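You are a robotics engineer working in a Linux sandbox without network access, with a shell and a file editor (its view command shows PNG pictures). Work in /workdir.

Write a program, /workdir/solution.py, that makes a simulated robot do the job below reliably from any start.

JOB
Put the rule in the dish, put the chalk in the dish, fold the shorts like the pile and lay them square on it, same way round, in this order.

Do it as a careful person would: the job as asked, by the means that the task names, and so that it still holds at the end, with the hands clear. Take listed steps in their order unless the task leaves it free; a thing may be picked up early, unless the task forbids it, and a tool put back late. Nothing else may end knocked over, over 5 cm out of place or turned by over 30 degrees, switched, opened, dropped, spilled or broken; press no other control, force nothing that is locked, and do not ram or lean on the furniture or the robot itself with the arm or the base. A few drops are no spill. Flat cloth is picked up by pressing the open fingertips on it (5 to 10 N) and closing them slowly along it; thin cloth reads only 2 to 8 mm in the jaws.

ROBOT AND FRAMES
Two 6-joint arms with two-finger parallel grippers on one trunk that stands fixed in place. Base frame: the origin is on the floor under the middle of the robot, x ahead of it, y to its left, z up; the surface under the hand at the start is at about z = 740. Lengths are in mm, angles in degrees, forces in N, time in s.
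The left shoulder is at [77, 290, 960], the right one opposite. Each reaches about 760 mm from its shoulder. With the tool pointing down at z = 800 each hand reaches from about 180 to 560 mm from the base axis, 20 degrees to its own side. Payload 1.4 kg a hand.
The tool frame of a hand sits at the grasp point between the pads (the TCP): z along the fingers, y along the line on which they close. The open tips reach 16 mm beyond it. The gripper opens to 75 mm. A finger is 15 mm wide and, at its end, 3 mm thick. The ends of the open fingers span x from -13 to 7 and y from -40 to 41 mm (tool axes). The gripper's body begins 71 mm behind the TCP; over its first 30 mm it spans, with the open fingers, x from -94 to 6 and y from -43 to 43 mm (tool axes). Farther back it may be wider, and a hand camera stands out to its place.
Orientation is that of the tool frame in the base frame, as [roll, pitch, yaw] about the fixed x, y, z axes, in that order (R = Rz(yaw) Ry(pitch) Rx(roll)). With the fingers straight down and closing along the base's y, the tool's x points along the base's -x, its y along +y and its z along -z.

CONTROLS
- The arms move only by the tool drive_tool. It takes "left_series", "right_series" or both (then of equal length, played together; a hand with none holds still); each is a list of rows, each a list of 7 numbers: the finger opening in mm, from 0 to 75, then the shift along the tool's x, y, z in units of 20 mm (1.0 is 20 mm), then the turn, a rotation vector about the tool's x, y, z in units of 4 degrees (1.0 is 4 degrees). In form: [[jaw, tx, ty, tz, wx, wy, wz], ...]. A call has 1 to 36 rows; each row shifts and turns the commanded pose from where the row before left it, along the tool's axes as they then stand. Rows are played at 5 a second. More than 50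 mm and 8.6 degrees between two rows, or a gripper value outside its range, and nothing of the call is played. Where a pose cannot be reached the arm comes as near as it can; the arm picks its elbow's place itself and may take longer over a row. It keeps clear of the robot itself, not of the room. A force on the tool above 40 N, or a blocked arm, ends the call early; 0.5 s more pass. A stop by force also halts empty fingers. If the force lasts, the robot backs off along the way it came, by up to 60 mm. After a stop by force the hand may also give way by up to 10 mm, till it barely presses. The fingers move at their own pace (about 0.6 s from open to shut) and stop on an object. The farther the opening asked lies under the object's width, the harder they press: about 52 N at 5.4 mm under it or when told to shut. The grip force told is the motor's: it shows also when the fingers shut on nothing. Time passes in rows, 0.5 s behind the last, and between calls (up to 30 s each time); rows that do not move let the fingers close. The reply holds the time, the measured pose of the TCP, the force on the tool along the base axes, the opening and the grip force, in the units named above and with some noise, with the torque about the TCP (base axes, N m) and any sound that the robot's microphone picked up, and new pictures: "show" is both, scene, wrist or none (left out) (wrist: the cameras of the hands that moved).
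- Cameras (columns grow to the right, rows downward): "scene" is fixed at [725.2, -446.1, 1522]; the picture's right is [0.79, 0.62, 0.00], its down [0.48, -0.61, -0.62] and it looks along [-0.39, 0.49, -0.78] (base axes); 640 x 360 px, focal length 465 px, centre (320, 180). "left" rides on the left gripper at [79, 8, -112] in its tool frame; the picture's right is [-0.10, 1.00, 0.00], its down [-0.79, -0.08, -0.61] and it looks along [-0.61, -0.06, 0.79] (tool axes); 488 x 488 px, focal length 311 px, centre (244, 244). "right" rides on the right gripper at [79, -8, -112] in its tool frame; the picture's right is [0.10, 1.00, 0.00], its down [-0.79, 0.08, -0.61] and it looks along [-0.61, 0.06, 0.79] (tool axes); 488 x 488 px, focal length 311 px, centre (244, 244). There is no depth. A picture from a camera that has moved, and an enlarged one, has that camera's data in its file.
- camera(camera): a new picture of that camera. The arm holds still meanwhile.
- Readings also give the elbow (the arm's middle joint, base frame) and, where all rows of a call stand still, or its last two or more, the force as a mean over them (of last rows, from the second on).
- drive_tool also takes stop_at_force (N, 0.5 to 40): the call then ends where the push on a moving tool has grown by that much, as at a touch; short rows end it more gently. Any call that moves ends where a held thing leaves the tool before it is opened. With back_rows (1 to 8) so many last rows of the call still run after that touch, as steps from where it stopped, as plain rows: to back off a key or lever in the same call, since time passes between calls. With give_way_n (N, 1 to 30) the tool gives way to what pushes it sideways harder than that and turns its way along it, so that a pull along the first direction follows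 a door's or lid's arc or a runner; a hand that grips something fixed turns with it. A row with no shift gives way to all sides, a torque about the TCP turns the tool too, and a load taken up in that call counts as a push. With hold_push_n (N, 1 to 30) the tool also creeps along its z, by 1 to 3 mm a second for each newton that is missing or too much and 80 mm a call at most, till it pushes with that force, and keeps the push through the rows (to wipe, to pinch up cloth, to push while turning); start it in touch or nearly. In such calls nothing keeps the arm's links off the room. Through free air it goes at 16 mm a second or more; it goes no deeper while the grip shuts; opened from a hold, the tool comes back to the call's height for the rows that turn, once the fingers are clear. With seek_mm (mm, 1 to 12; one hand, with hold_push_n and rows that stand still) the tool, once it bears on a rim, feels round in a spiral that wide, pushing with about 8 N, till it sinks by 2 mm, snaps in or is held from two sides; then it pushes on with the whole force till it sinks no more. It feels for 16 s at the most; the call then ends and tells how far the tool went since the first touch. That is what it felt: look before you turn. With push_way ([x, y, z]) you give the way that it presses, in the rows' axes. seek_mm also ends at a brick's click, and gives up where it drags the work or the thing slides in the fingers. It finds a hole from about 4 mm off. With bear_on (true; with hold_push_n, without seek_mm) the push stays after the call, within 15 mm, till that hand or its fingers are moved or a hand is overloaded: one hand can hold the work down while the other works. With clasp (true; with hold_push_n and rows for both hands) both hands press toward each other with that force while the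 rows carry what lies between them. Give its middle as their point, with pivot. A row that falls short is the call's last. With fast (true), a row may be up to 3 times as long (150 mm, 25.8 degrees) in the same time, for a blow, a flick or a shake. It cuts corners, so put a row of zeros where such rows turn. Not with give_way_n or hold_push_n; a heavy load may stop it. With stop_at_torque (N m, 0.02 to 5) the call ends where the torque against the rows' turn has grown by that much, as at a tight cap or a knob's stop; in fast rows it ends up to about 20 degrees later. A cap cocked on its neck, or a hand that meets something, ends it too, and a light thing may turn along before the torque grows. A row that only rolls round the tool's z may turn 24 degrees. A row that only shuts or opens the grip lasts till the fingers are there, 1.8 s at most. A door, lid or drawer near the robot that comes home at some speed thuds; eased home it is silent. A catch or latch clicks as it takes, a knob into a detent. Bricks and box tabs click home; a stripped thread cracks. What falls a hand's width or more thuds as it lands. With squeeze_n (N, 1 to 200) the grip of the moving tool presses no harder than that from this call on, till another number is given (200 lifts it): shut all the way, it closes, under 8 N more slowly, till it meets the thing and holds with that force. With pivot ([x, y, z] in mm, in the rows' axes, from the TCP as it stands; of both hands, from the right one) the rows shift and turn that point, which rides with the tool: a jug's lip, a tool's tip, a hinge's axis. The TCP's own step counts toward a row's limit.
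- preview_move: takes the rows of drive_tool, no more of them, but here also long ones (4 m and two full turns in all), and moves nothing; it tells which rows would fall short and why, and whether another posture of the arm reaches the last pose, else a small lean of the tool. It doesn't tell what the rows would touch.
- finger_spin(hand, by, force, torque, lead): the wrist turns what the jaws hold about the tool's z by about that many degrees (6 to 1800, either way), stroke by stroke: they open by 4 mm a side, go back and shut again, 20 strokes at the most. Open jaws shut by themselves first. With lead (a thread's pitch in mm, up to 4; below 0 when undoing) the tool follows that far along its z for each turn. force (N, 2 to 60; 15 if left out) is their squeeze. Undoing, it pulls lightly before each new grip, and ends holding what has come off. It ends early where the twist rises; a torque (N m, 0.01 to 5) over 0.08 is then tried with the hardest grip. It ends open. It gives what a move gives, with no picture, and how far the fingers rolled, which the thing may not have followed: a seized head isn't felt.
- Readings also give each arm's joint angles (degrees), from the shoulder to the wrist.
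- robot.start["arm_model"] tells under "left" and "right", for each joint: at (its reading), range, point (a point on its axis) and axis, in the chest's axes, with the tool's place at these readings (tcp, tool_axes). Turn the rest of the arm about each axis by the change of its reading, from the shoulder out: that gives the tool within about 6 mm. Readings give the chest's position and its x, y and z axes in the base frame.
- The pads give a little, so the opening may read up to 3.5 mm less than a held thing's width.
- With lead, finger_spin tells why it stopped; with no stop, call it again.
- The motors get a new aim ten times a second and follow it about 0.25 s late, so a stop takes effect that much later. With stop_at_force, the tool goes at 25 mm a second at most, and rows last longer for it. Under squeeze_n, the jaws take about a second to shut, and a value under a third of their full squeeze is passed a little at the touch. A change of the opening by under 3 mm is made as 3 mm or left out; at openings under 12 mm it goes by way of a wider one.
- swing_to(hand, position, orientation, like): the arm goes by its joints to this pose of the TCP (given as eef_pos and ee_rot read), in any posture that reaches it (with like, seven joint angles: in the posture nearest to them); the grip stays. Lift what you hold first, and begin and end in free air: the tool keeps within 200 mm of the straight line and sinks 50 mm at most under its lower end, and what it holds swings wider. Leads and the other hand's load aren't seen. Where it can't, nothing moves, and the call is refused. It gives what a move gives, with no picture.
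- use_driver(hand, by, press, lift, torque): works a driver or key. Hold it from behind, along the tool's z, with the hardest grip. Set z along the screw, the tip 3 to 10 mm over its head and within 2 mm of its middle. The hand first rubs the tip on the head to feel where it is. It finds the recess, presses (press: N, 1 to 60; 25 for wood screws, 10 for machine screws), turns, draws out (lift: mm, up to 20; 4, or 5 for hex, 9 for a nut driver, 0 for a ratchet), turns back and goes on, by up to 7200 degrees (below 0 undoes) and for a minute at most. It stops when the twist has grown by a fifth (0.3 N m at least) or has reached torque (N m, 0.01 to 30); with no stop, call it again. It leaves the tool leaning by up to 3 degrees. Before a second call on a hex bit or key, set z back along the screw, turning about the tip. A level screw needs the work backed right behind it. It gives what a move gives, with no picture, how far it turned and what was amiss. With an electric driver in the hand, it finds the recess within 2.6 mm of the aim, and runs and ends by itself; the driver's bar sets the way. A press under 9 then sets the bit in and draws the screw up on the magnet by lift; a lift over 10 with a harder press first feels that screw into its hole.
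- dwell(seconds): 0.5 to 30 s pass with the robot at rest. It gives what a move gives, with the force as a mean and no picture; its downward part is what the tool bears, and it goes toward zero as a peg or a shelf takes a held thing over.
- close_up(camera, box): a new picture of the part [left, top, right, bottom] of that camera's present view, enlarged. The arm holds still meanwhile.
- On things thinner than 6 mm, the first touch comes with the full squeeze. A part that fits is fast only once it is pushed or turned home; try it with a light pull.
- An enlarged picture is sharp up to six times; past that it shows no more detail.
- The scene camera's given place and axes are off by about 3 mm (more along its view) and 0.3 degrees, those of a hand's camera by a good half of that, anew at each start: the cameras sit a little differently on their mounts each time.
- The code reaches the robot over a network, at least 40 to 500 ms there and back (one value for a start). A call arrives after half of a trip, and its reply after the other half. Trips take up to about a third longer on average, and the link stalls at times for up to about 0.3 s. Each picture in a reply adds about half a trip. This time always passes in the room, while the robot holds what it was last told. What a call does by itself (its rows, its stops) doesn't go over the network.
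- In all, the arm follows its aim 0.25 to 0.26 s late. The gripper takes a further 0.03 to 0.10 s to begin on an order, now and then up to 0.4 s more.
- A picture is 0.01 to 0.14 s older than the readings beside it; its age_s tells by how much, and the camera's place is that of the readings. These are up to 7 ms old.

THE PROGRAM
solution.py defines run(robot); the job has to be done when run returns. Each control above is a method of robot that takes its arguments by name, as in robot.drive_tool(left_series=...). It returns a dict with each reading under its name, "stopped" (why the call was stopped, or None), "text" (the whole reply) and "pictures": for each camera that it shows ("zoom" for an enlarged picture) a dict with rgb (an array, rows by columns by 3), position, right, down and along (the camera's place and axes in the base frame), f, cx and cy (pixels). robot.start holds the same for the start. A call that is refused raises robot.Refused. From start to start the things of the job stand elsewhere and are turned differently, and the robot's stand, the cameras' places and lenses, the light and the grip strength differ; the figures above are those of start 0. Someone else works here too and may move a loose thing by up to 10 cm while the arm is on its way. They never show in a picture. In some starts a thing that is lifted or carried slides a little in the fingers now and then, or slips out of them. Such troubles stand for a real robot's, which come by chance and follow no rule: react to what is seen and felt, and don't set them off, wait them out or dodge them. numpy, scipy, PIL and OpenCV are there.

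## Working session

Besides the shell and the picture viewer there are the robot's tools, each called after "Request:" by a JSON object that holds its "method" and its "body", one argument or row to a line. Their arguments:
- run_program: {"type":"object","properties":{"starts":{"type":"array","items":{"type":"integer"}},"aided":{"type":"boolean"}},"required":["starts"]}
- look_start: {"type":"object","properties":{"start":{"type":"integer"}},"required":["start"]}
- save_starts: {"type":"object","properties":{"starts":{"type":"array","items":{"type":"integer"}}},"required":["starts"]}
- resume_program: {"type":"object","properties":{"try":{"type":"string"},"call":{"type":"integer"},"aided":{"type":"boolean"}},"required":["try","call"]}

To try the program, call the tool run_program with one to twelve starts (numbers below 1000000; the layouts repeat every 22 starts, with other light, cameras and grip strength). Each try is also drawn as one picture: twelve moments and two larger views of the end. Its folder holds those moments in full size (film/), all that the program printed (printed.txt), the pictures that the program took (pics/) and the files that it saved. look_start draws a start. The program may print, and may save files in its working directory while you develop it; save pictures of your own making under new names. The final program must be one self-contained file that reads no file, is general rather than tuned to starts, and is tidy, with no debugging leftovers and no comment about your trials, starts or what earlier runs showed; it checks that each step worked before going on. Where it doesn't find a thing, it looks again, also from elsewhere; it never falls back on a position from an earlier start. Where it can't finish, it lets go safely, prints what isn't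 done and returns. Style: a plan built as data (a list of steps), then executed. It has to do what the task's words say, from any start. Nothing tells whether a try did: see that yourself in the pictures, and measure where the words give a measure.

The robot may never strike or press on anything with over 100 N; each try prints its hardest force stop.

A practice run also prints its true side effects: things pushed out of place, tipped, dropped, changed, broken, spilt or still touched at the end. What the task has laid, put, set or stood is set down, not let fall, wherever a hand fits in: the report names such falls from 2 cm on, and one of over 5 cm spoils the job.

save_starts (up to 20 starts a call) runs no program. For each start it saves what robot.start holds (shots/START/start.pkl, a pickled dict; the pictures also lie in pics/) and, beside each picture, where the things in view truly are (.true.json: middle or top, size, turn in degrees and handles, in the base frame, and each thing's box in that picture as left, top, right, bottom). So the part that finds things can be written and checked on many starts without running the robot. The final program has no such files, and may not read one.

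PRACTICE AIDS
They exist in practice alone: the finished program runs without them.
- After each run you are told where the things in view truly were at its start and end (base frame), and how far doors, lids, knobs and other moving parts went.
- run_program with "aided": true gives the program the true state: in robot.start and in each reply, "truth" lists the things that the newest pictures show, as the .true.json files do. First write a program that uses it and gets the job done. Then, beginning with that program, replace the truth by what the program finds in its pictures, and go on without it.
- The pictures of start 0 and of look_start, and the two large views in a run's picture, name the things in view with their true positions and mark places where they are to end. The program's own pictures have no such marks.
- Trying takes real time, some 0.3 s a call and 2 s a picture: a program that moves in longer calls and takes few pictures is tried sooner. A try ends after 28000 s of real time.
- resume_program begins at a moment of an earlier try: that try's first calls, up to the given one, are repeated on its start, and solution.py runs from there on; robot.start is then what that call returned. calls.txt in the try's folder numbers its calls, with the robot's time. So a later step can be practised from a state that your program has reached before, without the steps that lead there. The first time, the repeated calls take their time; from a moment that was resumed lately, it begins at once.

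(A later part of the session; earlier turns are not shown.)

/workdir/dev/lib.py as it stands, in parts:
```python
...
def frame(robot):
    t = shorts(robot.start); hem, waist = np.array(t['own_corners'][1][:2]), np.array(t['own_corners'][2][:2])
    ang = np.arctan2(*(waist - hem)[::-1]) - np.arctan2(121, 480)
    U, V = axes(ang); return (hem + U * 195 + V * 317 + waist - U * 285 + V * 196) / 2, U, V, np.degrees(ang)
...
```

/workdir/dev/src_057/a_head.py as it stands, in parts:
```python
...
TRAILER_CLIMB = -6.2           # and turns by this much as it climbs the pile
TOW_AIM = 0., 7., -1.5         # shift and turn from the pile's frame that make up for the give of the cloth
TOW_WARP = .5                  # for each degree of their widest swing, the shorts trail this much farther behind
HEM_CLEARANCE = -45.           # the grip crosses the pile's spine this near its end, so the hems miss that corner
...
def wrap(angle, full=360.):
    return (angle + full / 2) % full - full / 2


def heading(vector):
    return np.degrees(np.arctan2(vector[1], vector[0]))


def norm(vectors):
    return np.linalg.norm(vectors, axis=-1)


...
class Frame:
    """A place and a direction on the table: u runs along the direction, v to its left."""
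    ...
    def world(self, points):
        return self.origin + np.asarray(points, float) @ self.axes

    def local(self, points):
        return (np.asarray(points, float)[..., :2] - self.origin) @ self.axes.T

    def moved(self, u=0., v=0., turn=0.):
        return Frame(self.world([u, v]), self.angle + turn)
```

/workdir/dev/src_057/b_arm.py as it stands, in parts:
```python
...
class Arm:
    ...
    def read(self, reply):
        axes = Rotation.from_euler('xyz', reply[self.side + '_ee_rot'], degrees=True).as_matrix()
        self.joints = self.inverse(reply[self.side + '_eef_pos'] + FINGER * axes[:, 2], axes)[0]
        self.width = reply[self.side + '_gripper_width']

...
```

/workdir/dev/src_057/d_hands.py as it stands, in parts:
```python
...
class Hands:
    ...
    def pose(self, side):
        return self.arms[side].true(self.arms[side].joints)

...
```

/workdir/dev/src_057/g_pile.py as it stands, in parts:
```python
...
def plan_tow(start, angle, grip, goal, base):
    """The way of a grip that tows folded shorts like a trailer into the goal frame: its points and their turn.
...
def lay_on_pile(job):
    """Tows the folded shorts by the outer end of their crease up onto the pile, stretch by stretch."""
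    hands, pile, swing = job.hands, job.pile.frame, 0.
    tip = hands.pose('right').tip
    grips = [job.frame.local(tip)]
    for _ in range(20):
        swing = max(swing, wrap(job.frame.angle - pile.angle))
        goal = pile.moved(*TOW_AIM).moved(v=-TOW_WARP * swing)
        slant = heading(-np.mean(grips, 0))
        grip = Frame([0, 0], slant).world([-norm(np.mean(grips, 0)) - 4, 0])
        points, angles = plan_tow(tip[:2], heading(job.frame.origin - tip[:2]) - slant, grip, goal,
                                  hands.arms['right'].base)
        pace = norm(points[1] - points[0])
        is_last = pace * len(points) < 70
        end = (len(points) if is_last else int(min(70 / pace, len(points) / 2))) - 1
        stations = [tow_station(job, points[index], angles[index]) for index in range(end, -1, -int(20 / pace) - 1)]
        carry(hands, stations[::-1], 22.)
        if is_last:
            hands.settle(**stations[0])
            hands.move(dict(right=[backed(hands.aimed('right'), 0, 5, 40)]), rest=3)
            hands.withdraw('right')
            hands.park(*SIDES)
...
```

```bash
cd /workdir && python3 dev/t74.py 054 055 056 057 | cut -c1-150 | sort -k7 -n; python3 dev/score.py 057; cat dev/score.py
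```

```text
057_start216 pile  646 -457  -7 R 483 swing 51 planend -1.1 pe [ 1 -1] | tip [-255 -255] F [-11  -3] | last watch F [ 44 117] err [  2 -12] z 748/755 
054_start40  pile  646 -457  -7 R 484 swing 47 planend -1.9 pe [-1 -1] | tip [-257 -260] F [-12  -1] | last watch F [ 60 110] err [  5 -15] z 748/751 
055_start62  pile  646 -457  -7 R 484 swing 51 planend -3.1 pe [0 0] | tip [-252 -255] F [-7  0] | last watch F [ 69 131] err [  9 -12] z 748/749 | er
055_start40  pile  646 -457  -7 R 491 swing 51 planend -3.2 pe [-1 -2] | tip [-252 -264] F [-18   6] | last watch F [ 60 133] err [ 12 -15] z 748/746 
056_start50  pile  598 -584  -5 R 576 swing 48 planend -1.5 pe [ 2 -3] | tip [-247 -246] F [-7 -1] | last watch F [ 59 161] err [  4 -13] z 749/757 | 
055_start50  pile  598 -584  -5 R 586 swing 49 planend -3.3 pe [ 2 -2] | tip [-254 -261] F [-19   9] | last watch F [ 74 126] err [ 12 -16] z 748/749 
055_start57  pile  613 -573  -1 R 592 swing 42 planend -3.3 pe [-5  1] | tip [-261 -249] F [-7  3] | last watch F [ 72 119] err [ -2 -10] z 747/748 | 
055_start45  pile  603 -596  -4 R 593 swing 47 planend -3.3 pe [-2  0] | tip [-247 -243] F [-17  14] | last watch F [ 63 124] err [ 14 -16] z 748/757 
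056_start17  pile  501 -653  -3 R 606 swing 36 planend -1.3 pe [-6 -4] | tip [-263 -239] F [-18  10] | last watch F [ 44 127] err [ -1 -20] z 748/756 
057_start199 pile  603 -597  -4 R 609 swing 47 planend -0.9 pe [-2 -3] | tip [-260 -268] F [-24   1] | last watch F [ 34 113] err [  0 -11] z 751/743 
055_start34  pile  607 -709 -18 R 611 swing 66 planend -3.3 pe [-10  -5] | tip [-263 -251] F [-41  23] | last watch F [ 50 137] err [ 23 -38] z 748/75
054_start17  pile  501 -653  -3 R 612 swing 36 planend -1.9 pe [-5 -4] | tip [-258 -244] F [-27  17] | last watch F [ 56 118] err [ -3 -24] z 748/755 
054_start34  pile  607 -709 -18 R 612 swing 66 planend -1.9 pe [-10  -6] | tip [-262 -251] F [-40  26] | last watch F [ 52 143] err [ 11 -30] z 748/75
054_start39  pile  500 -653  -3 R 613 swing 27 planend -1.7 pe [-1  0] | tip [-254 -243] F [ -5 -13] | last watch F [ 54 146] err [  4 -11] z 748/758 
056_start56  pile  606 -710 -18 R 613 swing 70 planend -1.6 pe [-5 -1] | tip [-254 -246] F [-31  25] | last watch F [ 54 141] err [ 15 -21] z 749/757 
057_start211 pile  613 -573  -1 R 614 swing 36 planend -1.6 pe [-5 -4] | tip [-253 -268] F [-17   3] | last watch F [ 50 129] err [  2 -15] z 749/744 
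054_start12  pile  606 -710 -18 R 617 swing 65 planend -2.1 pe [-6  3] | tip [-253 -250] F [-33  24] | last watch F [ 47 129] err [ 18 -24] z 748/756 
056_start12  pile  603 -707 -17 R 617 swing 66 planend -1.8 pe [-1  0] | tip [-249 -245] F [-28  20] | last watch F [ 47 131] err [ 29 -29] z 749/756 
055_start56  pile  606 -710 -18 R 618 swing 70 planend -3.7 pe [-4 -2] | tip [-258 -255] F [-35  27] | last watch F [ 61 123] err [ 18 -36] z 748/758 
056_start48  pile  581 -642  -5 R 618 swing 50 planend -1.4 pe [ 1 -2] | tip [-246 -240] F [-33  25] | last watch F [ 42 166] err [ 20 -14] z 749/758 
054_start8   pile  592 -588   1 R 619 swing 39 planend -1.9 pe [-2 -2] | tip [-255 -258] F [-34  18] | last watch F [ 53 132] err [ 16 -19] z 748/744 
055_start61  pile  500 -653  -3 R 620 swing 33 planend -3.2 pe [ 5 -4] | tip [-243 -247] F [-2 -4] | last watch F [ 62 144] err [ 11 -12] z 748/759 | 
055_start52  pile  593 -588   1 R 621 swing 38 planend -3.2 pe [-2 -4] | tip [-254 -258] F [-21   7] | last watch F [ 70 130] err [ 12 -23] z 748/746 
056_start60  pile  610 -628  -6 R 623 swing 47 planend -1.3 pe [1 0] | tip [-251 -257] F [-26  11] | last watch F [ 44 116] err [ 13 -13] z 747/756 | 
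055_start48  pile  581 -642  -5 R 624 swing 43 planend -3.5 pe [ 1 -2] | tip [-253 -252] F [-31  16] | last watch F [ 59 109] err [ 28 -22] z 747/759 
057_start202 pile  581 -642  -5 R 629 swing 41 planend -1.7 pe [ 1 -2] | tip [-248 -255] F [-5 -2] | last watch F [ 67 139] err [ 13 -18] z 748/753 | 
057_start206 pile  593 -588   1 R 629 swing 38 planend -1.1 pe [2 0] | tip [-245 -264] F [-25  17] | last watch F [ 26 149] err [ 10 -11] z 748/742 | 
057_start210 pile  606 -710 -18 R 630 swing 67 planend -1.8 pe [-6  1] | tip [-251 -265] F [-11  -8] | last watch F [ 72 103] err [  0 -21] z 748/752 
056_start9   pile  618 -567   6 R 633 swing 34 planend -1.9 pe [-2 -4] | tip [-257 -248] F [-12   4] | last watch F [ 72 132] err [  0 -17] z 748/756 
054_start9   pile  618 -567   6 R 635 swing 33 planend -2.3 pe [-2 -4] | tip [-264 -253] F [-11   0] | last watch F [ 74 127] err [  0 -16] z 748/749 
057_start218 pile  542 -634   2 R 636 swing 29 planend -1.1 pe [-5 -1] | tip [-248 -242] F [-16   4] | last watch F [ 47 128] err [ -2 -17] z 747/758 
057_start217 pile  525 -639   2 R 638 swing 30 planend -1.5 pe [7 0] | tip [-248 -245] F [-4 -3] | last watch F [ 58 115] err [  4 -11] z 748/757 | er
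054_start19  pile  525 -639   2 R 639 swing 33 planend -2.2 pe [ 8 -1] | tip [-253 -247] F [-25   9] | last watch F [ 65 135] err [ 11 -11] z 749/757 
054_start2   pile  592 -579   7 R 645 swing 28 planend -1.8 pe [4 4] | tip [-242 -251] F [-12   6] | last watch F [ 57 121] err [ 12 -18] z 747/758 | 
056_start63  pile  525 -639   2 R 645 swing 32 planend -1.5 pe [ 7 -3] | tip [-256 -255] F [-4 -9] | last watch F [ 56 121] err [  3 -12] z 749/745 | 
054_start20  pile  542 -634   2 R 647 swing 26 planend -1.5 pe [-5 -4] | tip [-263 -258] F [-15  -4] | last watch F [ 55 118] err [  1 -23] z 747/745 
054_start21  pile  584 -617   5 R 651 swing 35 planend -1.6 pe [7 2] | tip [-254 -242] F [-14   5] | last watch F [ 65 132] err [ 4 -3] z 748/756 | er
056_start58  pile  600 -678  -5 R 655 swing 52 planend -1.5 pe [8 9] | tip [-245 -236] F [-24  16] | last watch F [ 58 134] err [10  1] z 747/756 | er
054_start43  pile  584 -617   5 R 660 swing 38 planend -1.5 pe [8 2] | tip [-251 -250] F [-22  12] | last watch F [ 63 156] err [ 6 -5] z 749/751 | er
055_start47  pile  535 -638   6 R 660 swing 26 planend -3.8 pe [-3  0] | tip [-256 -245] F [ -3 -16] | last watch F [ 81 125] err [ -3 -11] z 749/757 
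057_start209 pile  500 -643   7 R 662 swing 26 planend -1.8 pe [ 4 -2] | tip [-255 -248] F [ -3 -10] | last watch F [ 73 122] err [  5 -15] z 748/760 
056_start43  pile  584 -617   5 R 663 swing 34 planend -1.1 pe [9 2] | tip [-248 -252] F [  1 -10] | last watch F [ 61 118] err [ 2 -1] z 748/745 | er
057_start212 pile  600 -678  -5 R 674 swing 54 planend -1.4 pe [13  7] | tip [-234 -252] F [-13   3] | last watch F [ 70 160] err [21 -1] z 748/750 | 
056_start55  pile  501 -643   7 R 676 swing 23 planend -1.8 pe [ 0 -3] | tip [-263 -264] F [ -4 -16] | last watch F [ 82 116] err [ -1 -18] z 749/745 
056_start7   pile  587 -657   3 R 684 swing 38 planend -1.7 pe [5 3] | tip [-245 -245] F [-9  6] | last watch F [ 54 119] err [  8 -15] z 747/751 | er
057_start205 pile  587 -657   3 R 684 swing 35 planend -1.7 pe [ 0 -2] | tip [-251 -248] F [  9 -16] | last watch F [ 82 123] err [ -5 -10] z 750/751 
055_start54  pile  637 -603   8 R 686 swing 40 planend -3.7 pe [0 2] | tip [-251 -247] F [-20   6] | last watch F [ 84 114] err [  1 -15] z 748/759 | 
057_start203 pile  610 -635   8 R 697 swing 42 planend -1.5 pe [ 8 -5] | tip [-246 -241] F [-8 -6] | last watch F [ 65 117] err [  8 -19] z 748/755 | 
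057:199 out waist  -3 crease   1 spine  -4 hem   8 | size  -2   4 ang  3.0 margin   7 | under  40 top 804 neck [-17  -6] | S1 [16, 29, -9, 24] S2hem [-91, -319] | [-2.3 -2.6] 0.1 277 pile F(603.7 -597.6 -4.0)
057:202 out waist   4 crease  -2 spine  -6 hem  -4 | size   2 -10 ang  1.1 margin  11 | under  23 top 804 neck [-1 -6] | S1 [2, 16, -10, 11] S2hem [-74, -311] | [ 1.2 -1.6] -0.1 277 pile F(581.3 -642.2 -5.0)
057:203 out waist   2 crease   5 spine  10 hem  10 | size   7  20 ang -3.1 margin   5 | under  43 top 820 neck [  1 -16] | S1 [15, 24, -19, -9] S2hem [-84, -314] | [ 7.7 -4.7] -0.7 274 pile F(610.6 -635.7 8.0)
057:205 out waist  12 crease   6 spine  -6 hem   7 | size  18   1 ang -3.0 margin   3 | under  31 top 804 neck [ 12 -20] | S1 [9, 6, -4, 11] S2hem [-75, -314] | [-0.5 -1.6] -0.2 278 pile F(587.5 -657.4 3.0)
057:206 out waist   4 crease   2 spine  13 hem   1 | size   6  14 ang  5.6 margin   2 | under  43 top 804 neck [-18   7] | S1 [12, 23, -17, 25] S2hem [-74, -311] | [ 1.8 -0.2] 0.1 277 pile F(593.2 -588.1 1.0)
057:209 out waist   3 crease   5 spine -15 hem  -8 | size   8 -23 ang -0.4 margin   2 | under  21 top 810 neck [  1 -24] | S1 [16, 1, -11, -21] S2hem [-83, -289] | [ 4.1 -2.5] 0.2 280 pile F(500.6 -643.7 7.0)
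057:210 out waist  -2 crease  -3 spine -15 hem  10 | size  -5  -5 ang  1.1 margin   5 | under  23 top 812 neck [ -7 -15] | S1 [10, 5, -5, 14] S2hem [-68, -314] | [-6.4 0.6] 0.3 274 pile F(606.2 -710.2 -18.0)
057:211 out waist   6 crease -14 spine   0 hem   6 | size  -8   6 ang  4.4 margin   9 | under  43 top 808 neck [-11  -1] | S1 [8, 24, -17, 18] S2hem [-84, -316] | [-4.6 -3.5] 0.2 275 pile F(613.7 -573.0 -1.0)
057:212 out waist   5 crease  -3 spine  -1 hem   1 | size   2   0 ang  3.4 margin  10 | under  20 top 803 neck [-8 -1] | S1 [8, 5, -7, 8] S2hem [-68, -312] | [12.9 7. ] 0.3 278 pile F(600.3 -678.2 -5.0)
057:216 out waist   0 crease   4 spine  -9 hem   0 | size   4  -9 ang  0.7 margin  11 | under  27 top 806 neck [ -5 -10] | S1 [16, 9, -10, 6] S2hem [-76, -310] | [ 1. -1.1] -0.5 276 pile F(646.3 -457.6 -7.0)
057:217 out waist   0 crease   4 spine  -6 hem -12 | size   4 -18 ang  0.1 margin   7 | under  15 top 803 neck [ -1 -15] | S1 [17, -7, -7, -12] S2hem [-77, -296] | [ 7.1 -0.2] -0.5 275 pile F(525.4 -639.7 2.0)
057:218 out waist   4 crease  -4 spine   1 hem  -6 | size   0  -5 ang  2.0 margin  11 | under  18 top 802 neck [-8 -8] | S1 [16, 1, -16, -13] S2hem [-69, -293] | [-5.3 -0.7] -0.8 275 pile F(542.4 -634.7 2.0)
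mean [ 2.9  0.1 -3.2  1.1  3.  -2.1  1.2  6.9] sd [ 3.8  5.5  8.2  7.1  6.4 11.8  2.6  3.4]
import sys,glob,re,numpy as np
R=[]
for d in sorted(sum([glob.glob('/workdir/runs/%s_start*'%a) for a in sys.argv[1:]],[]),key=lambda d:(d.split('/')[-1][:3],int(d.split('start')[-1]))):
    txt=open(d+'/my.txt').read(); m=re.search(r'LAID corners (\[\[.*?\]\]) own (\[\[.*?\]\]) z (\[.*?\]) top (\S+) \| seen (.*) pile est (.*)',txt); n=d.split('/')[-1].replace('_start',':')
    err=re.findall(r'Failed: .*|\w+Error.*',txt)
    if not m: print(n,'NOT LAID',err); continue
    C,O,Z=(np.array(eval(m[i])) for i in (1,2,3)); P=np.r_[C,O]; lo,hi=P.min(0),P.max(0)
    e=np.array([hi[0],-278-lo[0],hi[1],-317-lo[1]]); size=e[::2]+e[1::2]; sp=C[np.argmax(C@[-1,1])]
    ang=(np.degrees(np.arctan2(*(O[4]-sp)[::-1]))+np.degrees(np.arctan2(*(O[4]-O[2])[::-1]))-90)/2
    s1=re.search(r'S1 result hem \[ *(\S+) +(\S+) *\] waist \[ *(\S+) +(\S+) *\]',txt); s2=re.search(r'S2 result .* own (\[\[.*?\]\])',txt)
    margin=min(15-e.max(),25+e.min(),25-abs(size).max())
    print('%-7s out waist %3d crease %3d spine %3d hem %3d | size %3d %3d ang %4.1f margin %3d | under %3d top %d neck %s | S1 %s S2hem %s | %s'%(n,*e,*size,ang,margin,np.hypot(*(O[0]-O[1])),float(m[4]),O[4],s1 and [round(float(x)) for x in s1.groups()],s2 and eval(s2[1])[1],m[6].replace('  ',' ')),*err)
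    R.append([*e,*size,ang,margin])
print('mean',np.mean(R,0).round(1),'sd',np.std(R,0).round(1))
```

```bash
cd /workdir && cat src/b_arm.py; cat dev/t57.py
```

```text
# ---------------------------------------------------------------- arms

class Arm:
    """Kinematics and state of one arm.

    Its error is what the readings leave out: a shift and turn of its foot, an offset of each
    joint, and a shift and turn of its camera. The joints also sag under the hand's weight.
    """

    spread = np.r_[7, 4, 2, np.radians([.4, 1.2, .6, .1, 1.2, .3, 2, 1.7, 2]), [1.5] * 3, np.radians([.2] * 3)]
    jitter = np.r_[[.8] * 3, np.radians([.12] * 3)]
    softness = np.radians([0, .23, -.32, .96, .79, 1.74]) / 300      # per mm of lever
    camera, gaze = np.array([79., 0., -128.]), np.array([-.39, 0., .92])      # from the tips, tool axes
    hull = np.array([[106, y, -138] for y in (-25, 25)] + [[-44, y, -216] for y in (-45, 45)]
                    + [[x, y, -87] for x in (-94, 6) for y in (-43, 43)], float)

    def __init__(self, start, side):
        model = start['arm_model'][side]
        real = norm(model['axis']) > .5
        chest = UP * round(start['chest position'][2])
        axis = np.array(model['axis'])[real]
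        axis /= norm(axis)[:, None]
        point = np.array(model['point'])[real] + chest
        self.side, self.error = side, np.zeros(18)
        self.limits = np.radians(model['range'])[real]
        self.foot, self.screws = free_screws(point[0]), np.c_[axis, np.cross(point, axis)]
        self.home_joints = np.radians(model['at'])[real]
        self.home_axes = Rotation.from_matrix(np.transpose(model['tool_axes'])).as_matrix()
        self.home_tip = model['tcp'] + chest + FINGER * self.home_axes[:, 2]

        wrist = point[5] + axis[5] * (axis[5] @ (point[4] - point[5]))
        self.wrist = self.home_axes.T @ (wrist - self.home_tip)
        self.base, self.knots = point[0, :2], point[1:4]
        self.shoulder = norm(point[1, :2] - self.base), point[1, 2]
        self.links = norm(np.diff([point[1], point[2], point[3], wrist], axis=0))
        fingers = self.home_axes[:, 2]
        self.senses = np.sign([axis[0, 2], 1, 1, 1, axis[4] @ np.cross(fingers, axis[1]), axis[5] @ fingers])
        self.zeros = np.zeros(6)
        self.zeros = self.home_joints - self.inverse(self.home_tip, self.home_axes)[0]
        self.read(start)
        self.command = self.joints

    def read(self, reply):
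        axes = Rotation.from_euler('xyz', reply[self.side + '_ee_rot'], degrees=True).as_matrix()
        self.joints = self.inverse(reply[self.side + '_eef_pos'] + FINGER * axes[:, 2], axes)[0]
        self.width = reply[self.side + '_gripper_width']

    def forward(self, joints):
        turn, shift, _ = chain(self.screws, joints - self.home_joints)
        return turn @ self.home_tip + shift, turn @ self.home_axes

    def inverse(self, tip, axes):
        """Joint angles for (stacked) poses, and how many mm of stretch the arm has left."""
        wrist = tip + axes @ self.wrist
        swivel = np.arctan2(wrist[..., 1] - self.base[1], wrist[..., 0] - self.base[0])
        out = np.stack([np.cos(swivel), np.sin(swivel), 0 * swivel], -1)
        fingers = axes[..., 2]
        pitch = np.arctan2((fingers * out).sum(-1), -fingers[..., 2])
        swing = np.arcsin(np.clip((fingers * np.cross(UP, out)).sum(-1), -1, 1))
        hinge = out * np.cos(pitch)[..., None] + UP * np.sin(pitch)[..., None]
        roll = np.arctan2((axes[..., 1] * hinge).sum(-1), -(axes[..., 0] * hinge).sum(-1))
        upper, fore, hand = self.links
        ahead = norm(wrist[..., :2] - self.base) - self.shoulder[0] - hand * np.sin(pitch)
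        above = wrist[..., 2] - self.shoulder[1] + hand * np.cos(pitch)
        span = np.hypot(ahead, above)
        elbow = np.arccos(np.clip((span ** 2 - upper ** 2 - fore ** 2) / (2 * upper * fore), -1, 1))
        lean = np.arctan2(ahead, above) - np.arctan2(fore * np.sin(elbow), upper + fore * np.cos(elbow))
        joints = np.stack([swivel, lean, elbow, np.pi - pitch - lean - elbow, swing, roll], -1)
        return wrap(joints * self.senses + self.zeros, 2 * np.pi), upper + fore - span

    def solve(self, tip, axes):
        """The readings at which the hand truly has this pose, and the room (mm or degrees) to a limit."""
        turn, shift, _ = chain(self.foot, self.error[:6])
        joints, stretch = self.inverse((tip - shift) @ turn, turn.T @ axes)
        joints = joints - self.error[6:12]
        room = np.degrees(np.minimum(joints - self.limits[:, 0], self.limits[:, 1] - joints))
        return joints, np.minimum(room.min(-1), stretch)

    def sag(self, joints):
        turn, shift, screws = chain(self.screws, joints - self.home_joints)
        return -self.softness * (np.cross(screws[:, :3], turn @ self.home_tip + shift) + screws[:, 3:])[:, 2]

    def true(self, joints):
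        """The pose that the hand truly has at these readings."""
        turn, shift, _ = chain(self.foot, self.error[:6])
        tip, axes = self.forward(joints + self.error[6:12] + self.sag(joints))
        return Pose(turn @ tip + shift, turn @ axes, None)

    def rebase(self, shift):
        """Notes that the commanded pose lies elsewhere than was thought."""
        tip, axes = self.forward(self.command)
        self.command = self.inverse(tip + shift, axes)[0]

    def camera_chain(self, place):
        """The screws through which the error moves the camera as it now stands, and their sag."""
        turn, _, screws = chain(self.screws, self.joints - self.home_joints)
        axes = (turn @ self.home_axes).T
        mount = np.block([[np.zeros((3, 3)), axes], [axes, np.cross(place, axes)]])
        return np.r_[self.foot, screws, mount], np.r_[np.zeros(6), self.sag(self.joints), np.zeros(6)]

    def lean(self, tip, yaw, pitch=0., roll=0., level=1., room=8., floor=TABLE + 18):
        """The pitch and roll nearest to the given ones with which the hand gets to tip, or None.

        level is how much more the roll counts than the pitch; the hand's body stays above floor.
        """
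        pitches, rolls = (grid.ravel() for grid in np.meshgrid(pitch + np.arange(-60, 61, 2.),
                                                               roll + np.arange(-60, 61, 2.)))
        axes = tool_axes(yaw, pitches, rolls)
        x, _, z = (tip + self.hull @ axes.transpose(0, 2, 1)).T
        fits = (self.solve(tip, axes)[1] > room) & (z > np.where(x < PLATE[0], PLATE[1], floor)).all(0)
        strain = np.maximum(25 - self.inverse(tip, axes)[1], 0)      # a straight arm misreads its forces
        best = np.where(fits, (pitches - pitch) ** 2 + level * (rolls - roll) ** 2 + strain ** 2 / 2, np.inf).argmin()
        return (pitches[best], rolls[best]) if fits.any() else None

    def reach(self, tip, yaw, pitch=0., roll=0., jaw=None, short=0, **terms):
        """A pose at tip that leans as nearly as asked. If need be, it stays short of tip by up to that much."""
        inward = raised(Frame(self.base, heading(self.base - tip[:2])).u, 0)
        for by in range(0, short + 1, 5):
            lean = self.lean(tip + by * inward, yaw, pitch, roll, **terms)
            if lean:
                return Pose(tip + by * inward, tool_axes(yaw, *lean), jaw)
        raise Failed(f'the {self.side} hand cannot reach {tip.round()}')

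    def aim(self, target, place, other):
        """A pose in free air, clear of the other arm, whose camera looks at target from near place, or None."""
        yaws, pitches, rolls, scales = (grid.ravel() for grid in np.meshgrid(
            np.arange(-180, 180, 10.), np.arange(-45, 46, 7.5), np.arange(-45, 46, 7.5), [.8, 1., 1.25, 1.6]))
        axes = tool_axes(yaws, pitches, rolls)
        cameras = target - axes @ self.gaze * (norm(place - target) * scales)[:, None]
        tips = cameras - axes @ self.camera
        joints, room = self.solve(tips, axes)
        parts = np.stack([tips, cameras, tips + axes @ self.wrist])
        free = ((room > 12) & (parts[..., 2] > TABLE + 120).all(0) & (parts[..., 0] > PLATE[0] + 30).all(0)
                & (cKDTree(other.balls()[:, :3]).query(parts)[0] > 170).all(0))
        best = np.where(free, norm(cameras - place) + 12 * norm(joints - self.joints), np.inf).argmin()
        return Pose(tips[best], axes[best], 75.) if free.any() else None

    def balls(self):
        """Spheres (x, y, z, radius) that roughly cover the arm as it now stands."""
        knots = [turn @ point + shift for count, point in enumerate(self.knots, 1)
                 for turn, shift, _ in [chain(self.screws[:count], self.joints - self.home_joints)]]
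        tip, axes = self.forward(self.joints)
        knots += [tip + axes @ self.wrist, tip + axes @ [-44, 0, -150]]
        limbs = raised(np.linspace(knots[:-1], knots[1:], 9).reshape(-1, 3), 48.)
        back = np.tile(np.linspace(0, 110, 16), 2)
        radii, signs = 5 + .2 * back, np.repeat([1, -1], 16)
        fingers = np.c_[-.08 * back, signs * (self.width / 2 + radii - 4), -back, radii]
        hand = np.r_[fingers, [[-12, y, -105, 30] for y in range(-45, 46, 15)]]
        return np.r_[limbs, np.c_[tip + hand[:, :3] @ axes.T, hand[:, 3]]]

    def between(self, first, last, count, by_joints):
        """The joint readings along a way in count equal parts, both ends included."""
        parts = np.linspace(0, 1, count + 1)[:, None]
        if by_joints:
            way = self.solve(*first[:2])[0] * (1 - parts) + self.solve(*last[:2])[0] * parts
        else:
            turn = Rotation.from_matrix(first.axes.T @ last.axes).as_rotvec()
            axes = first.axes @ Rotation.from_rotvec(turn * parts).as_matrix()
            way = self.solve(first.tip * (1 - parts) + last.tip * parts, axes)[0]
        way = way - self.sag(way[0]) * (1 - parts) - self.sag(way[-1]) * parts
        return np.clip(way, self.limits[:, 0] + .02, self.limits[:, 1] - .02)

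    def steps(self, way):
        """The shifts (mm) and turns (degrees) of the TCP, in its own axes, along joint readings."""
        tips, axes = map(np.array, zip(*map(self.forward, way)))
        shifts = np.einsum('nji,nj->ni', axes[:-1], np.diff(tips - FINGER * axes[..., 2], axis=0))
        return shifts, Rotation.from_matrix(axes[:-1].transpose(0, 2, 1) @ axes[1:]).as_rotvec(degrees=True)

    def count(self, first, last, step, by_joints):
        """How many rows of at most step mm a way takes."""
        shifts, turns = self.steps(self.between(first, last, 12, by_joints))
        return int(12 * max(norm(shifts).max() / step, norm(turns).max() / 7)) + 1


exec(open('/workdir/dev/off.py').read())
import re
for d in sys.argv[1:]:
    d='/workdir/runs/'+d.replace(':','_start'); txt=open(d+'/my.txt').read(); L=pickle.load(open(d+'/log.pkl','rb'))
    a=int(re.search(r'checkpoint locate_folded call (\d+)',txt)[1]); b=int(re.search(r'checkpoint lay_on_pile call (\d+)',txt)[1])
    f=np.array(re.search(r'LAID.* pile F\((.*?)\)',txt)[1].split(),float); f=Frame(f[:2],f[2]); print(d[-12:],f.origin,f.angle)
    tows={int(m[0])+1:m[1:] for m in re.findall(r'tow (\d+) grip .* to go (\d+) angle (\S+) end (\S+)',txt)}
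    last=None
    for i in range(a,b):
        n,kw,r=L[i]
        if 'right_series' not in kw: continue
        t=[x for x in r.get('truth',[]) if x['name']=='work shorts']
        if not t: continue
        P=f.local(np.array(t[0]['own_corners']+[t[0]['neck']])); tip,aim=r['true_tips']['right']; g=f.local(tip)
        pull=heading(g-last) if last is not None else 0; last=g
        diag=heading(g-P[4])
        print(i,'tip',g.round().astype(int),int(tip[2]-740),'lag',(f.local(aim)-g).round().astype(int),'R',int(norm(tip[:2]-[77,-290])),'neck',P[4].round().astype(int),'len %d diag %.1f waist %.1f pull %.0f sway %.0f'%(norm(g-P[4]),diag+136,heading(P[4]-P[2])-90,pull+136,pull-diag-8.5),'hem',P[1].round().astype(int),'plan',tows.get(i) and round(float(tows[i][1])-f.angle,1))
```

```bash
cd /workdir && cp -r src dev/src_061 && python3 - <<'E'
import re
p='src/a_head.py'; s=open(p).read()
old="""TOW_AIM = 0., 7., -1.5         # shift and turn from the pile's frame that make up for the give of the cloth
"""
new="""TOW_AIMS = {635: (1, 7, -1.7),      # shift and turn from the pile's frame that make up for the give of the cloth,
            690: (-9, 23, 0)}       # by how far from the arm's foot the tow ends
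"""
assert old in s; open(p,'w').write(s.replace(old,new))
p='src/g_pile.py'; s=open(p).read()
old=s[s.index("    hands, pile, swing = job.hands"):s.index("        pace = norm(points[1]")]
new="""    hands, pile, swing = job.hands, job.pile.frame, 0.
    tip, base = hands.pose('right').tip, hands.arms['right'].base
    grips = [job.frame.local(tip)]
    stretch = norm(pile.world([-250, -250]) - base)
    aim = pile.moved(*(np.interp(stretch, list(TOW_AIMS), part) for part in zip(*TOW_AIMS.values())))
    for _ in range(20):
        swing = max(swing, wrap(job.frame.angle - pile.angle))
        slant = heading(-np.mean(grips, 0))
        grip = Frame([0, 0], slant).world([-norm(np.mean(grips, 0)) - 4, 0])
        points, angles = plan_tow(tip[:2], heading(job.frame.origin - tip[:2]) - slant, grip,
                                  aim.moved(v=-TOW_WARP * swing), base)
"""
open(p,'w').write(s.replace(old,new))
E
diff -r dev/src_061 src; dev/mk.sh dev/e27.py
```

```text
diff -r dev/src_061/a_head.py src/a_head.py
38c38,39
< TOW_AIM = 0., 7., -1.5         # shift and turn from the pile's frame that make up for the give of the cloth
---
> TOW_AIMS = {635: (1, 7, -1.7),      # shift and turn from the pile's frame that make up for the give of the cloth,
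>             690: (-9, 23, 0)}       # by how far from the arm's foot the tow ends
diff -r dev/src_061/g_pile.py src/g_pile.py
110c110
<     tip = hands.pose('right').tip
---
>     tip, base = hands.pose('right').tip, hands.arms['right'].base
111a112,113
>     stretch = norm(pile.world([-250, -250]) - base)
>     aim = pile.moved(*(np.interp(stretch, list(TOW_AIMS), part) for part in zip(*TOW_AIMS.values())))
114d115
<         goal = pile.moved(*TOW_AIM).moved(v=-TOW_WARP * swing)
117,118c118,119
<         points, angles = plan_tow(tip[:2], heading(job.frame.origin - tip[:2]) - slant, grip, goal,
<                                   hands.arms['right'].base)
---
>         points, angles = plan_tow(tip[:2], heading(job.frame.origin - tip[:2]) - slant, grip,
>                                   aim.moved(v=-TOW_WARP * swing), base)
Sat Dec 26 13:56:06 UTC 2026
```

Request:
{"method": "run_program", "body": {
  "starts": [332,333,335,337,340,341,344,351,355,357,359,362],
  "aided": true
}}

```text
start 332: the program ran to its end; ended at 431 s after 246 calls; force stops 0; side effects: none; picture: runs/062_start332/film.png
truly, at the start (base frame, mm): rule middle [495.0, 193.0, 751.0], turned -60.0 degrees; crew dish top [293.0, 205.0, 744.0], turned -95.0 degrees; chalk middle [626.0, 181.0, 751.0], turned 99.0 degrees; work shorts middle [468.0, -260.0, 743.0], its own corners (two of the hem, then the upper outer ends) [[259.0, 77.0, 746.0], [203.0, -555.0, 746.0], [691.0, -479.0, 747.0], [725.0, -87.0, 751.0]], the middle of its top edge [709.0, -281.0, 742.0], 100% lying open; dish middle [293.0, 205.0, 754.0], turned -95.0 degrees
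truly, at the end (base frame, mm): rule middle [293.0, 184.0, 755.0], turned -5.0 degrees; crew dish top [293.0, 205.0, 744.0], turned -95.0 degrees; chalk middle [295.0, 226.0, 755.0], turned -3.0 degrees; work shorts middle [454.0, -735.0, 781.0], its own corners (two of the hem, then the upper outer ends) [[536.0, -881.0, 773.0], [556.0, -895.0, 771.0], [616.0, -778.0, 777.0], [608.0, -763.0, 803.0]], the middle of its top edge [590.0, -583.0, 781.0], 31% lying open; dish middle [293.0, 205.0, 754.0], turned -95.0 degrees; folded shorts middle [456.0, -753.0, 748.0], turned -86.0 degrees

start 333: the program ran to its end; ended at 377 s after 245 calls; force stops 0; side effects: none; picture: runs/062_start333/film.png
truly, at the start (base frame, mm): rule middle [464.0, 37.0, 751.0], turned 146.0 degrees; crew dish top [281.0, 158.0, 744.0], turned -112.0 degrees; chalk middle [546.0, 201.0, 751.0], turned -170.0 degrees; work shorts middle [418.0, -310.0, 743.0], its own corners (two of the hem, then the upper outer ends) [[209.0, 27.0, 746.0], [153.0, -605.0, 746.0], [641.0, -528.0, 747.0], [675.0, -137.0, 751.0]], the middle of its top edge [659.0, -331.0, 742.0], 100% lying open; dish middle [281.0, 158.0, 754.0], turned -112.0 degrees
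truly, at the end (base frame, mm): rule middle [271.0, 136.0, 755.0], turned 158.0 degrees; crew dish top [281.0, 158.0, 744.0], turned -112.0 degrees; chalk middle [293.0, 181.0, 755.0], turned 159.0 degrees; work shorts middle [391.0, -790.0, 782.0], its own corners (two of the hem, then the upper outer ends) [[467.0, -932.0, 773.0], [480.0, -959.0, 773.0], [547.0, -831.0, 775.0], [543.0, -844.0, 797.0]], the middle of its top edge [534.0, -651.0, 792.0], 31% lying open; folded shorts middle [414.0, -811.0, 764.0], turned -84.0 degrees; folded shorts middle [396.0, -811.0, 748.0], turned -87.0 degrees; dish middle [281.0, 158.0, 754.0], turned -112.0 degrees

start 335: the program ran to its end; ended at 493 s after 256 calls; force stops 0; side effects: none; picture: runs/062_start335/film.png
truly, at the start (base frame, mm): rule middle [437.0, 162.0, 751.0], turned -77.0 degrees; crew dish top [286.0, 146.0, 744.0], turned -92.0 degrees; chalk middle [559.0, 124.0, 751.0], turned 128.0 degrees; work shorts middle [468.0, -310.0, 743.0], its own corners (two of the hem, then the upper outer ends) [[259.0, 27.0, 746.0], [203.0, -605.0, 746.0], [691.0, -528.0, 747.0], [725.0, -137.0, 751.0]], the middle of its top edge [709.0, -331.0, 742.0], 100% lying open; dish middle [286.0, 146.0, 754.0], turned -92.0 degrees
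truly, at the end (base frame, mm): rule middle [285.0, 124.0, 755.0], turned -3.0 degrees; crew dish top [287.0, 146.0, 744.0], turned -92.0 degrees; chalk middle [288.0, 174.0, 755.0], turned 178.0 degrees; work shorts middle [476.0, -783.0, 782.0], its own corners (two of the hem, then the upper outer ends) [[568.0, -916.0, 773.0], [578.0, -947.0, 772.0], [633.0, -819.0, 776.0], [625.0, -821.0, 797.0]], the middle of its top edge [607.0, -631.0, 787.0], 31% lying open; folded shorts middle [495.0, -812.0, 764.0], turned -82.0 degrees; folded shorts middle [477.0, -811.0, 748.0], turned -84.0 degrees; dish middle [287.0, 146.0, 754.0], turned -92.0 degrees

start 337: the program ran to its end; ended at 461 s after 269 calls; force stops 0; side effects: none; picture: runs/062_start337/film.png
truly, at the start (base frame, mm): rule middle [422.0, 62.0, 751.0], turned -83.0 degrees; crew dish top [242.0, 111.0, 744.0], turned -93.0 degrees; chalk middle [566.0, 84.0, 751.0], turned 22.0 degrees; work shorts middle [418.0, -310.0, 743.0], its own corners (two of the hem, then the upper outer ends) [[209.0, 27.0, 746.0], [153.0, -605.0, 746.0], [641.0, -529.0, 747.0], [675.0, -137.0, 751.0]], the middle of its top edge [659.0, -331.0, 742.0], 100% lying open; dish middle [242.0, 111.0, 754.0], turned -93.0 degrees
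truly, at the end (base frame, mm): rule middle [252.0, 89.0, 755.0], turned -3.0 degrees; crew dish top [242.0, 111.0, 744.0], turned -93.0 degrees; chalk middle [276.0, 136.0, 755.0], turned -2.0 degrees; work shorts middle [439.0, -793.0, 781.0], its own corners (two of the hem, then the upper outer ends) [[512.0, -956.0, 774.0], [534.0, -950.0, 777.0], [596.0, -822.0, 774.0], [591.0, -839.0, 795.0]], the middle of its top edge [572.0, -645.0, 787.0], 31% lying open; folded shorts middle [457.0, -823.0, 764.0], turned -87.0 degrees; folded shorts middle [438.0, -825.0, 748.0], turned -90.0 degrees; dish middle [242.0, 111.0, 754.0], turned -93.0 degrees

start 340: the program ran to its end; ended at 415 s after 244 calls; force stops 0; side effects: none; picture: runs/062_start340/film.png
truly, at the start (base frame, mm): rule middle [484.0, 188.0, 751.0], turned -86.0 degrees; crew dish top [304.0, 177.0, 744.0], turned -68.0 degrees; chalk middle [659.0, 54.0, 751.0], turned -69.0 degrees; work shorts middle [468.0, -260.0, 743.0], its own corners (two of the hem, then the upper outer ends) [[259.0, 77.0, 746.0], [203.0, -555.0, 746.0], [691.0, -479.0, 747.0], [725.0, -87.0, 751.0]], the middle of its top edge [709.0, -281.0, 742.0], 100% lying open; dish middle [304.0, 177.0, 754.0], turned -68.0 degrees
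truly, at the end (base frame, mm): rule middle [313.0, 158.0, 755.0], turned 22.0 degrees; crew dish top [304.0, 177.0, 744.0], turned -68.0 degrees; chalk middle [293.0, 201.0, 755.0], turned 22.0 degrees; work shorts middle [501.0, -756.0, 782.0], its own corners (two of the hem, then the upper outer ends) [[597.0, -865.0, 773.0], [613.0, -920.0, 771.0], [664.0, -794.0, 776.0], [652.0, -788.0, 798.0]], the middle of its top edge [630.0, -603.0, 784.0], 32% lying open; folded shorts middle [522.0, -780.0, 764.0], turned -82.0 degrees; dish middle [304.0, 177.0, 754.0], turned -68.0 degrees; folded shorts middle [504.0, -779.0, 748.0], turned -85.0 degrees

start 341: the program ran to its end; ended at 375 s after 250 calls; force stops 0; side effects: none; picture: runs/062_start341/film.png
truly, at the start (base frame, mm): rule middle [431.0, 55.0, 751.0], turned -59.0 degrees; crew dish top [268.0, 128.0, 744.0], turned -81.0 degrees; chalk middle [546.0, 155.0, 751.0], turned 177.0 degrees; work shorts middle [418.0, -310.0, 743.0], its own corners (two of the hem, then the upper outer ends) [[209.0, 27.0, 746.0], [153.0, -605.0, 746.0], [641.0, -529.0, 747.0], [675.0, -137.0, 751.0]], the middle of its top edge [659.0, -331.0, 742.0], 100% lying open; dish middle [268.0, 128.0, 754.0], turned -81.0 degrees
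truly, at the end (base frame, mm): rule middle [268.0, 107.0, 755.0], turned 8.0 degrees; crew dish top [268.0, 128.0, 744.0], turned -81.0 degrees; chalk middle [266.0, 156.0, 755.0], turned -172.0 degrees; work shorts middle [364.0, -803.0, 782.0], its own corners (two of the hem, then the upper outer ends) [[436.0, -956.0, 773.0], [456.0, -967.0, 782.0], [524.0, -839.0, 774.0], [516.0, -851.0, 796.0]], the middle of its top edge [502.0, -657.0, 792.0], 30% lying open; folded shorts middle [382.0, -818.0, 764.0], turned -83.0 degrees; folded shorts middle [364.0, -818.0, 748.0], turned -86.0 degrees; dish middle [268.0, 128.0, 754.0], turned -81.0 degrees

start 344: the program ran to its end; ended at 445 s after 272 calls; force stops 0; side effects: none; picture: runs/062_start344/film.png
truly, at the start (base frame, mm): rule middle [547.0, 47.0, 751.0], turned -101.0 degrees; crew dish top [254.0, 108.0, 744.0], turned -85.0 degrees; chalk middle [479.0, 39.0, 751.0], turned -127.0 degrees; work shorts middle [418.0, -310.0, 743.0], its own corners (two of the hem, then the upper outer ends) [[209.0, 27.0, 746.0], [153.0, -605.0, 746.0], [641.0, -529.0, 747.0], [675.0, -137.0, 751.0]], the middle of its top edge [659.0, -331.0, 742.0], 100% lying open; dish middle [254.0, 108.0, 754.0], turned -85.0 degrees
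truly, at the end (base frame, mm): rule middle [267.0, 88.0, 755.0], turned -174.0 degrees; crew dish top [254.0, 108.0, 744.0], turned -85.0 degrees; chalk middle [267.0, 133.0, 755.0], turned -174.0 degrees; work shorts middle [434.0, -802.0, 782.0], its own corners (two of the hem, then the upper outer ends) [[483.0, -969.0, 773.0], [499.0, -981.0, 788.0], [583.0, -866.0, 775.0], [573.0, -873.0, 793.0]], the middle of its top edge [591.0, -678.0, 787.0], 30% lying open; folded shorts middle [429.0, -818.0, 748.0], turned -98.0 degrees; dish middle [254.0, 108.0, 754.0], turned -85.0 degrees

start 351: the program ran to its end; ended at 407 s after 244 calls; force stops 0; side effects: none; picture: runs/062_start351/film.png
truly, at the start (base frame, mm): rule middle [522.0, 95.0, 751.0], turned 63.0 degrees; crew dish top [313.0, 167.0, 744.0], turned -86.0 degrees; chalk middle [537.0, 212.0, 751.0], turned -61.0 degrees; work shorts middle [468.0, -260.0, 743.0], its own corners (two of the hem, then the upper outer ends) [[259.0, 77.0, 746.0], [203.0, -555.0, 746.0], [691.0, -479.0, 747.0], [725.0, -87.0, 751.0]], the middle of its top edge [709.0, -281.0, 742.0], 100% lying open; dish middle [313.0, 167.0, 754.0], turned -86.0 degrees
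truly, at the end (base frame, mm): rule middle [317.0, 147.0, 755.0], turned 4.0 degrees; crew dish top [313.0, 167.0, 744.0], turned -86.0 degrees; chalk middle [313.0, 193.0, 755.0], turned 3.0 degrees; work shorts middle [440.0, -764.0, 782.0], its own corners (two of the hem, then the upper outer ends) [[505.0, -890.0, 773.0], [523.0, -927.0, 774.0], [607.0, -798.0, 773.0], [595.0, -816.0, 790.0]], the middle of its top edge [586.0, -621.0, 796.0], 31% lying open; folded shorts middle [460.0, -787.0, 764.0], turned -85.0 degrees; dish middle [313.0, 167.0, 754.0], turned -86.0 degrees; folded shorts middle [442.0, -787.0, 748.0], turned -88.0 degrees

start 355: the program ran to its end; ended at 384 s after 247 calls; force stops 0; side effects: none; picture: runs/062_start355/film.png
truly, at the start (base frame, mm): rule middle [464.0, 37.0, 751.0], turned 145.0 degrees; crew dish top [281.0, 158.0, 744.0], turned -112.0 degrees; chalk middle [546.0, 201.0, 751.0], turned -170.0 degrees; work shorts middle [418.0, -310.0, 743.0], its own corners (two of the hem, then the upper outer ends) [[209.0, 27.0, 746.0], [153.0, -605.0, 746.0], [641.0, -529.0, 747.0], [675.0, -137.0, 751.0]], the middle of its top edge [659.0, -331.0, 742.0], 100% lying open; dish middle [281.0, 158.0, 754.0], turned -112.0 degrees
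truly, at the end (base frame, mm): rule middle [271.0, 138.0, 755.0], turned 157.0 degrees; crew dish top [281.0, 158.0, 744.0], turned -112.0 degrees; chalk middle [294.0, 182.0, 755.0], turned 158.0 degrees; work shorts middle [399.0, -789.0, 782.0], its own corners (two of the hem, then the upper outer ends) [[476.0, -939.0, 773.0], [487.0, -961.0, 777.0], [554.0, -830.0, 774.0], [546.0, -844.0, 790.0]], the middle of its top edge [538.0, -648.0, 792.0], 30% lying open; folded shorts middle [414.0, -811.0, 764.0], turned -84.0 degrees; folded shorts middle [395.0, -811.0, 748.0], turned -87.0 degrees; dish middle [281.0, 158.0, 754.0], turned -112.0 degrees

start 357: the program ran to its end; ended at 424 s after 248 calls; force stops 0; side effects: none; picture: runs/062_start357/film.png
truly, at the start (base frame, mm): rule middle [437.0, 162.0, 751.0], turned -77.0 degrees; crew dish top [287.0, 146.0, 744.0], turned -92.0 degrees; chalk middle [559.0, 124.0, 751.0], turned 128.0 degrees; work shorts middle [468.0, -310.0, 743.0], its own corners (two of the hem, then the upper outer ends) [[259.0, 27.0, 746.0], [203.0, -605.0, 746.0], [691.0, -529.0, 747.0], [725.0, -137.0, 751.0]], the middle of its top edge [709.0, -331.0, 742.0], 100% lying open; dish middle [287.0, 146.0, 754.0], turned -92.0 degrees
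truly, at the end (base frame, mm): rule middle [286.0, 124.0, 755.0], turned -2.0 degrees; crew dish top [287.0, 146.0, 744.0], turned -92.0 degrees; chalk middle [288.0, 173.0, 755.0], turned 178.0 degrees; work shorts middle [470.0, -784.0, 782.0], its own corners (two of the hem, then the upper outer ends) [[567.0, -906.0, 773.0], [578.0, -943.0, 772.0], [627.0, -823.0, 775.0], [620.0, -826.0, 796.0]], the middle of its top edge [599.0, -635.0, 787.0], 30% lying open; folded shorts middle [495.0, -812.0, 764.0], turned -82.0 degrees; folded shorts middle [477.0, -812.0, 748.0], turned -84.0 degrees; dish middle [287.0, 146.0, 754.0], turned -92.0 degrees

start 359: the program ran to its end; ended at 435 s after 267 calls; force stops 0; side effects: none; picture: runs/062_start359/film.png
truly, at the start (base frame, mm): rule middle [422.0, 62.0, 751.0], turned -83.0 degrees; crew dish top [242.0, 111.0, 744.0], turned -93.0 degrees; chalk middle [566.0, 84.0, 751.0], turned 22.0 degrees; work shorts middle [418.0, -310.0, 743.0], its own corners (two of the hem, then the upper outer ends) [[209.0, 27.0, 746.0], [153.0, -605.0, 746.0], [641.0, -529.0, 747.0], [675.0, -137.0, 751.0]], the middle of its top edge [659.0, -331.0, 742.0], 100% lying open; dish middle [242.0, 111.0, 754.0], turned -93.0 degrees
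truly, at the end (base frame, mm): rule middle [250.0, 88.0, 755.0], turned -3.0 degrees; crew dish top [242.0, 111.0, 744.0], turned -93.0 degrees; chalk middle [276.0, 141.0, 755.0], turned -3.0 degrees; work shorts middle [434.0, -791.0, 781.0], its own corners (two of the hem, then the upper outer ends) [[507.0, -954.0, 774.0], [538.0, -942.0, 772.0], [592.0, -805.0, 774.0], [582.0, -837.0, 787.0]], the middle of its top edge [558.0, -642.0, 783.0], 32% lying open; folded shorts middle [456.0, -824.0, 764.0], turned -87.0 degrees; folded shorts middle [438.0, -825.0, 748.0], turned -90.0 degrees; dish middle [242.0, 111.0, 754.0], turned -93.0 degrees

start 362: the program ran to its end; ended at 483 s after 244 calls; force stops 0; side effects: none; picture: runs/062_start362/film.png
truly, at the start (base frame, mm): rule middle [484.0, 188.0, 751.0], turned -86.0 degrees; crew dish top [304.0, 177.0, 744.0], turned -68.0 degrees; chalk middle [659.0, 54.0, 751.0], turned -69.0 degrees; work shorts middle [468.0, -260.0, 743.0], its own corners (two of the hem, then the upper outer ends) [[259.0, 77.0, 746.0], [203.0, -555.0, 746.0], [691.0, -479.0, 747.0], [725.0, -87.0, 751.0]], the middle of its top edge [709.0, -281.0, 742.0], 100% lying open; dish middle [304.0, 177.0, 754.0], turned -68.0 degrees
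truly, at the end (base frame, mm): rule middle [309.0, 155.0, 755.0], turned 22.0 degrees; crew dish top [304.0, 177.0, 744.0], turned -68.0 degrees; chalk middle [291.0, 198.0, 755.0], turned 22.0 degrees; work shorts middle [499.0, -759.0, 782.0], its own corners (two of the hem, then the upper outer ends) [[585.0, -890.0, 773.0], [599.0, -927.0, 772.0], [658.0, -799.0, 776.0], [648.0, -798.0, 797.0]], the middle of its top edge [632.0, -611.0, 788.0], 31% lying open; dish middle [304.0, 177.0, 754.0], turned -68.0 degrees; folded shorts middle [504.0, -779.0, 748.0], turned -85.0 degrees
```

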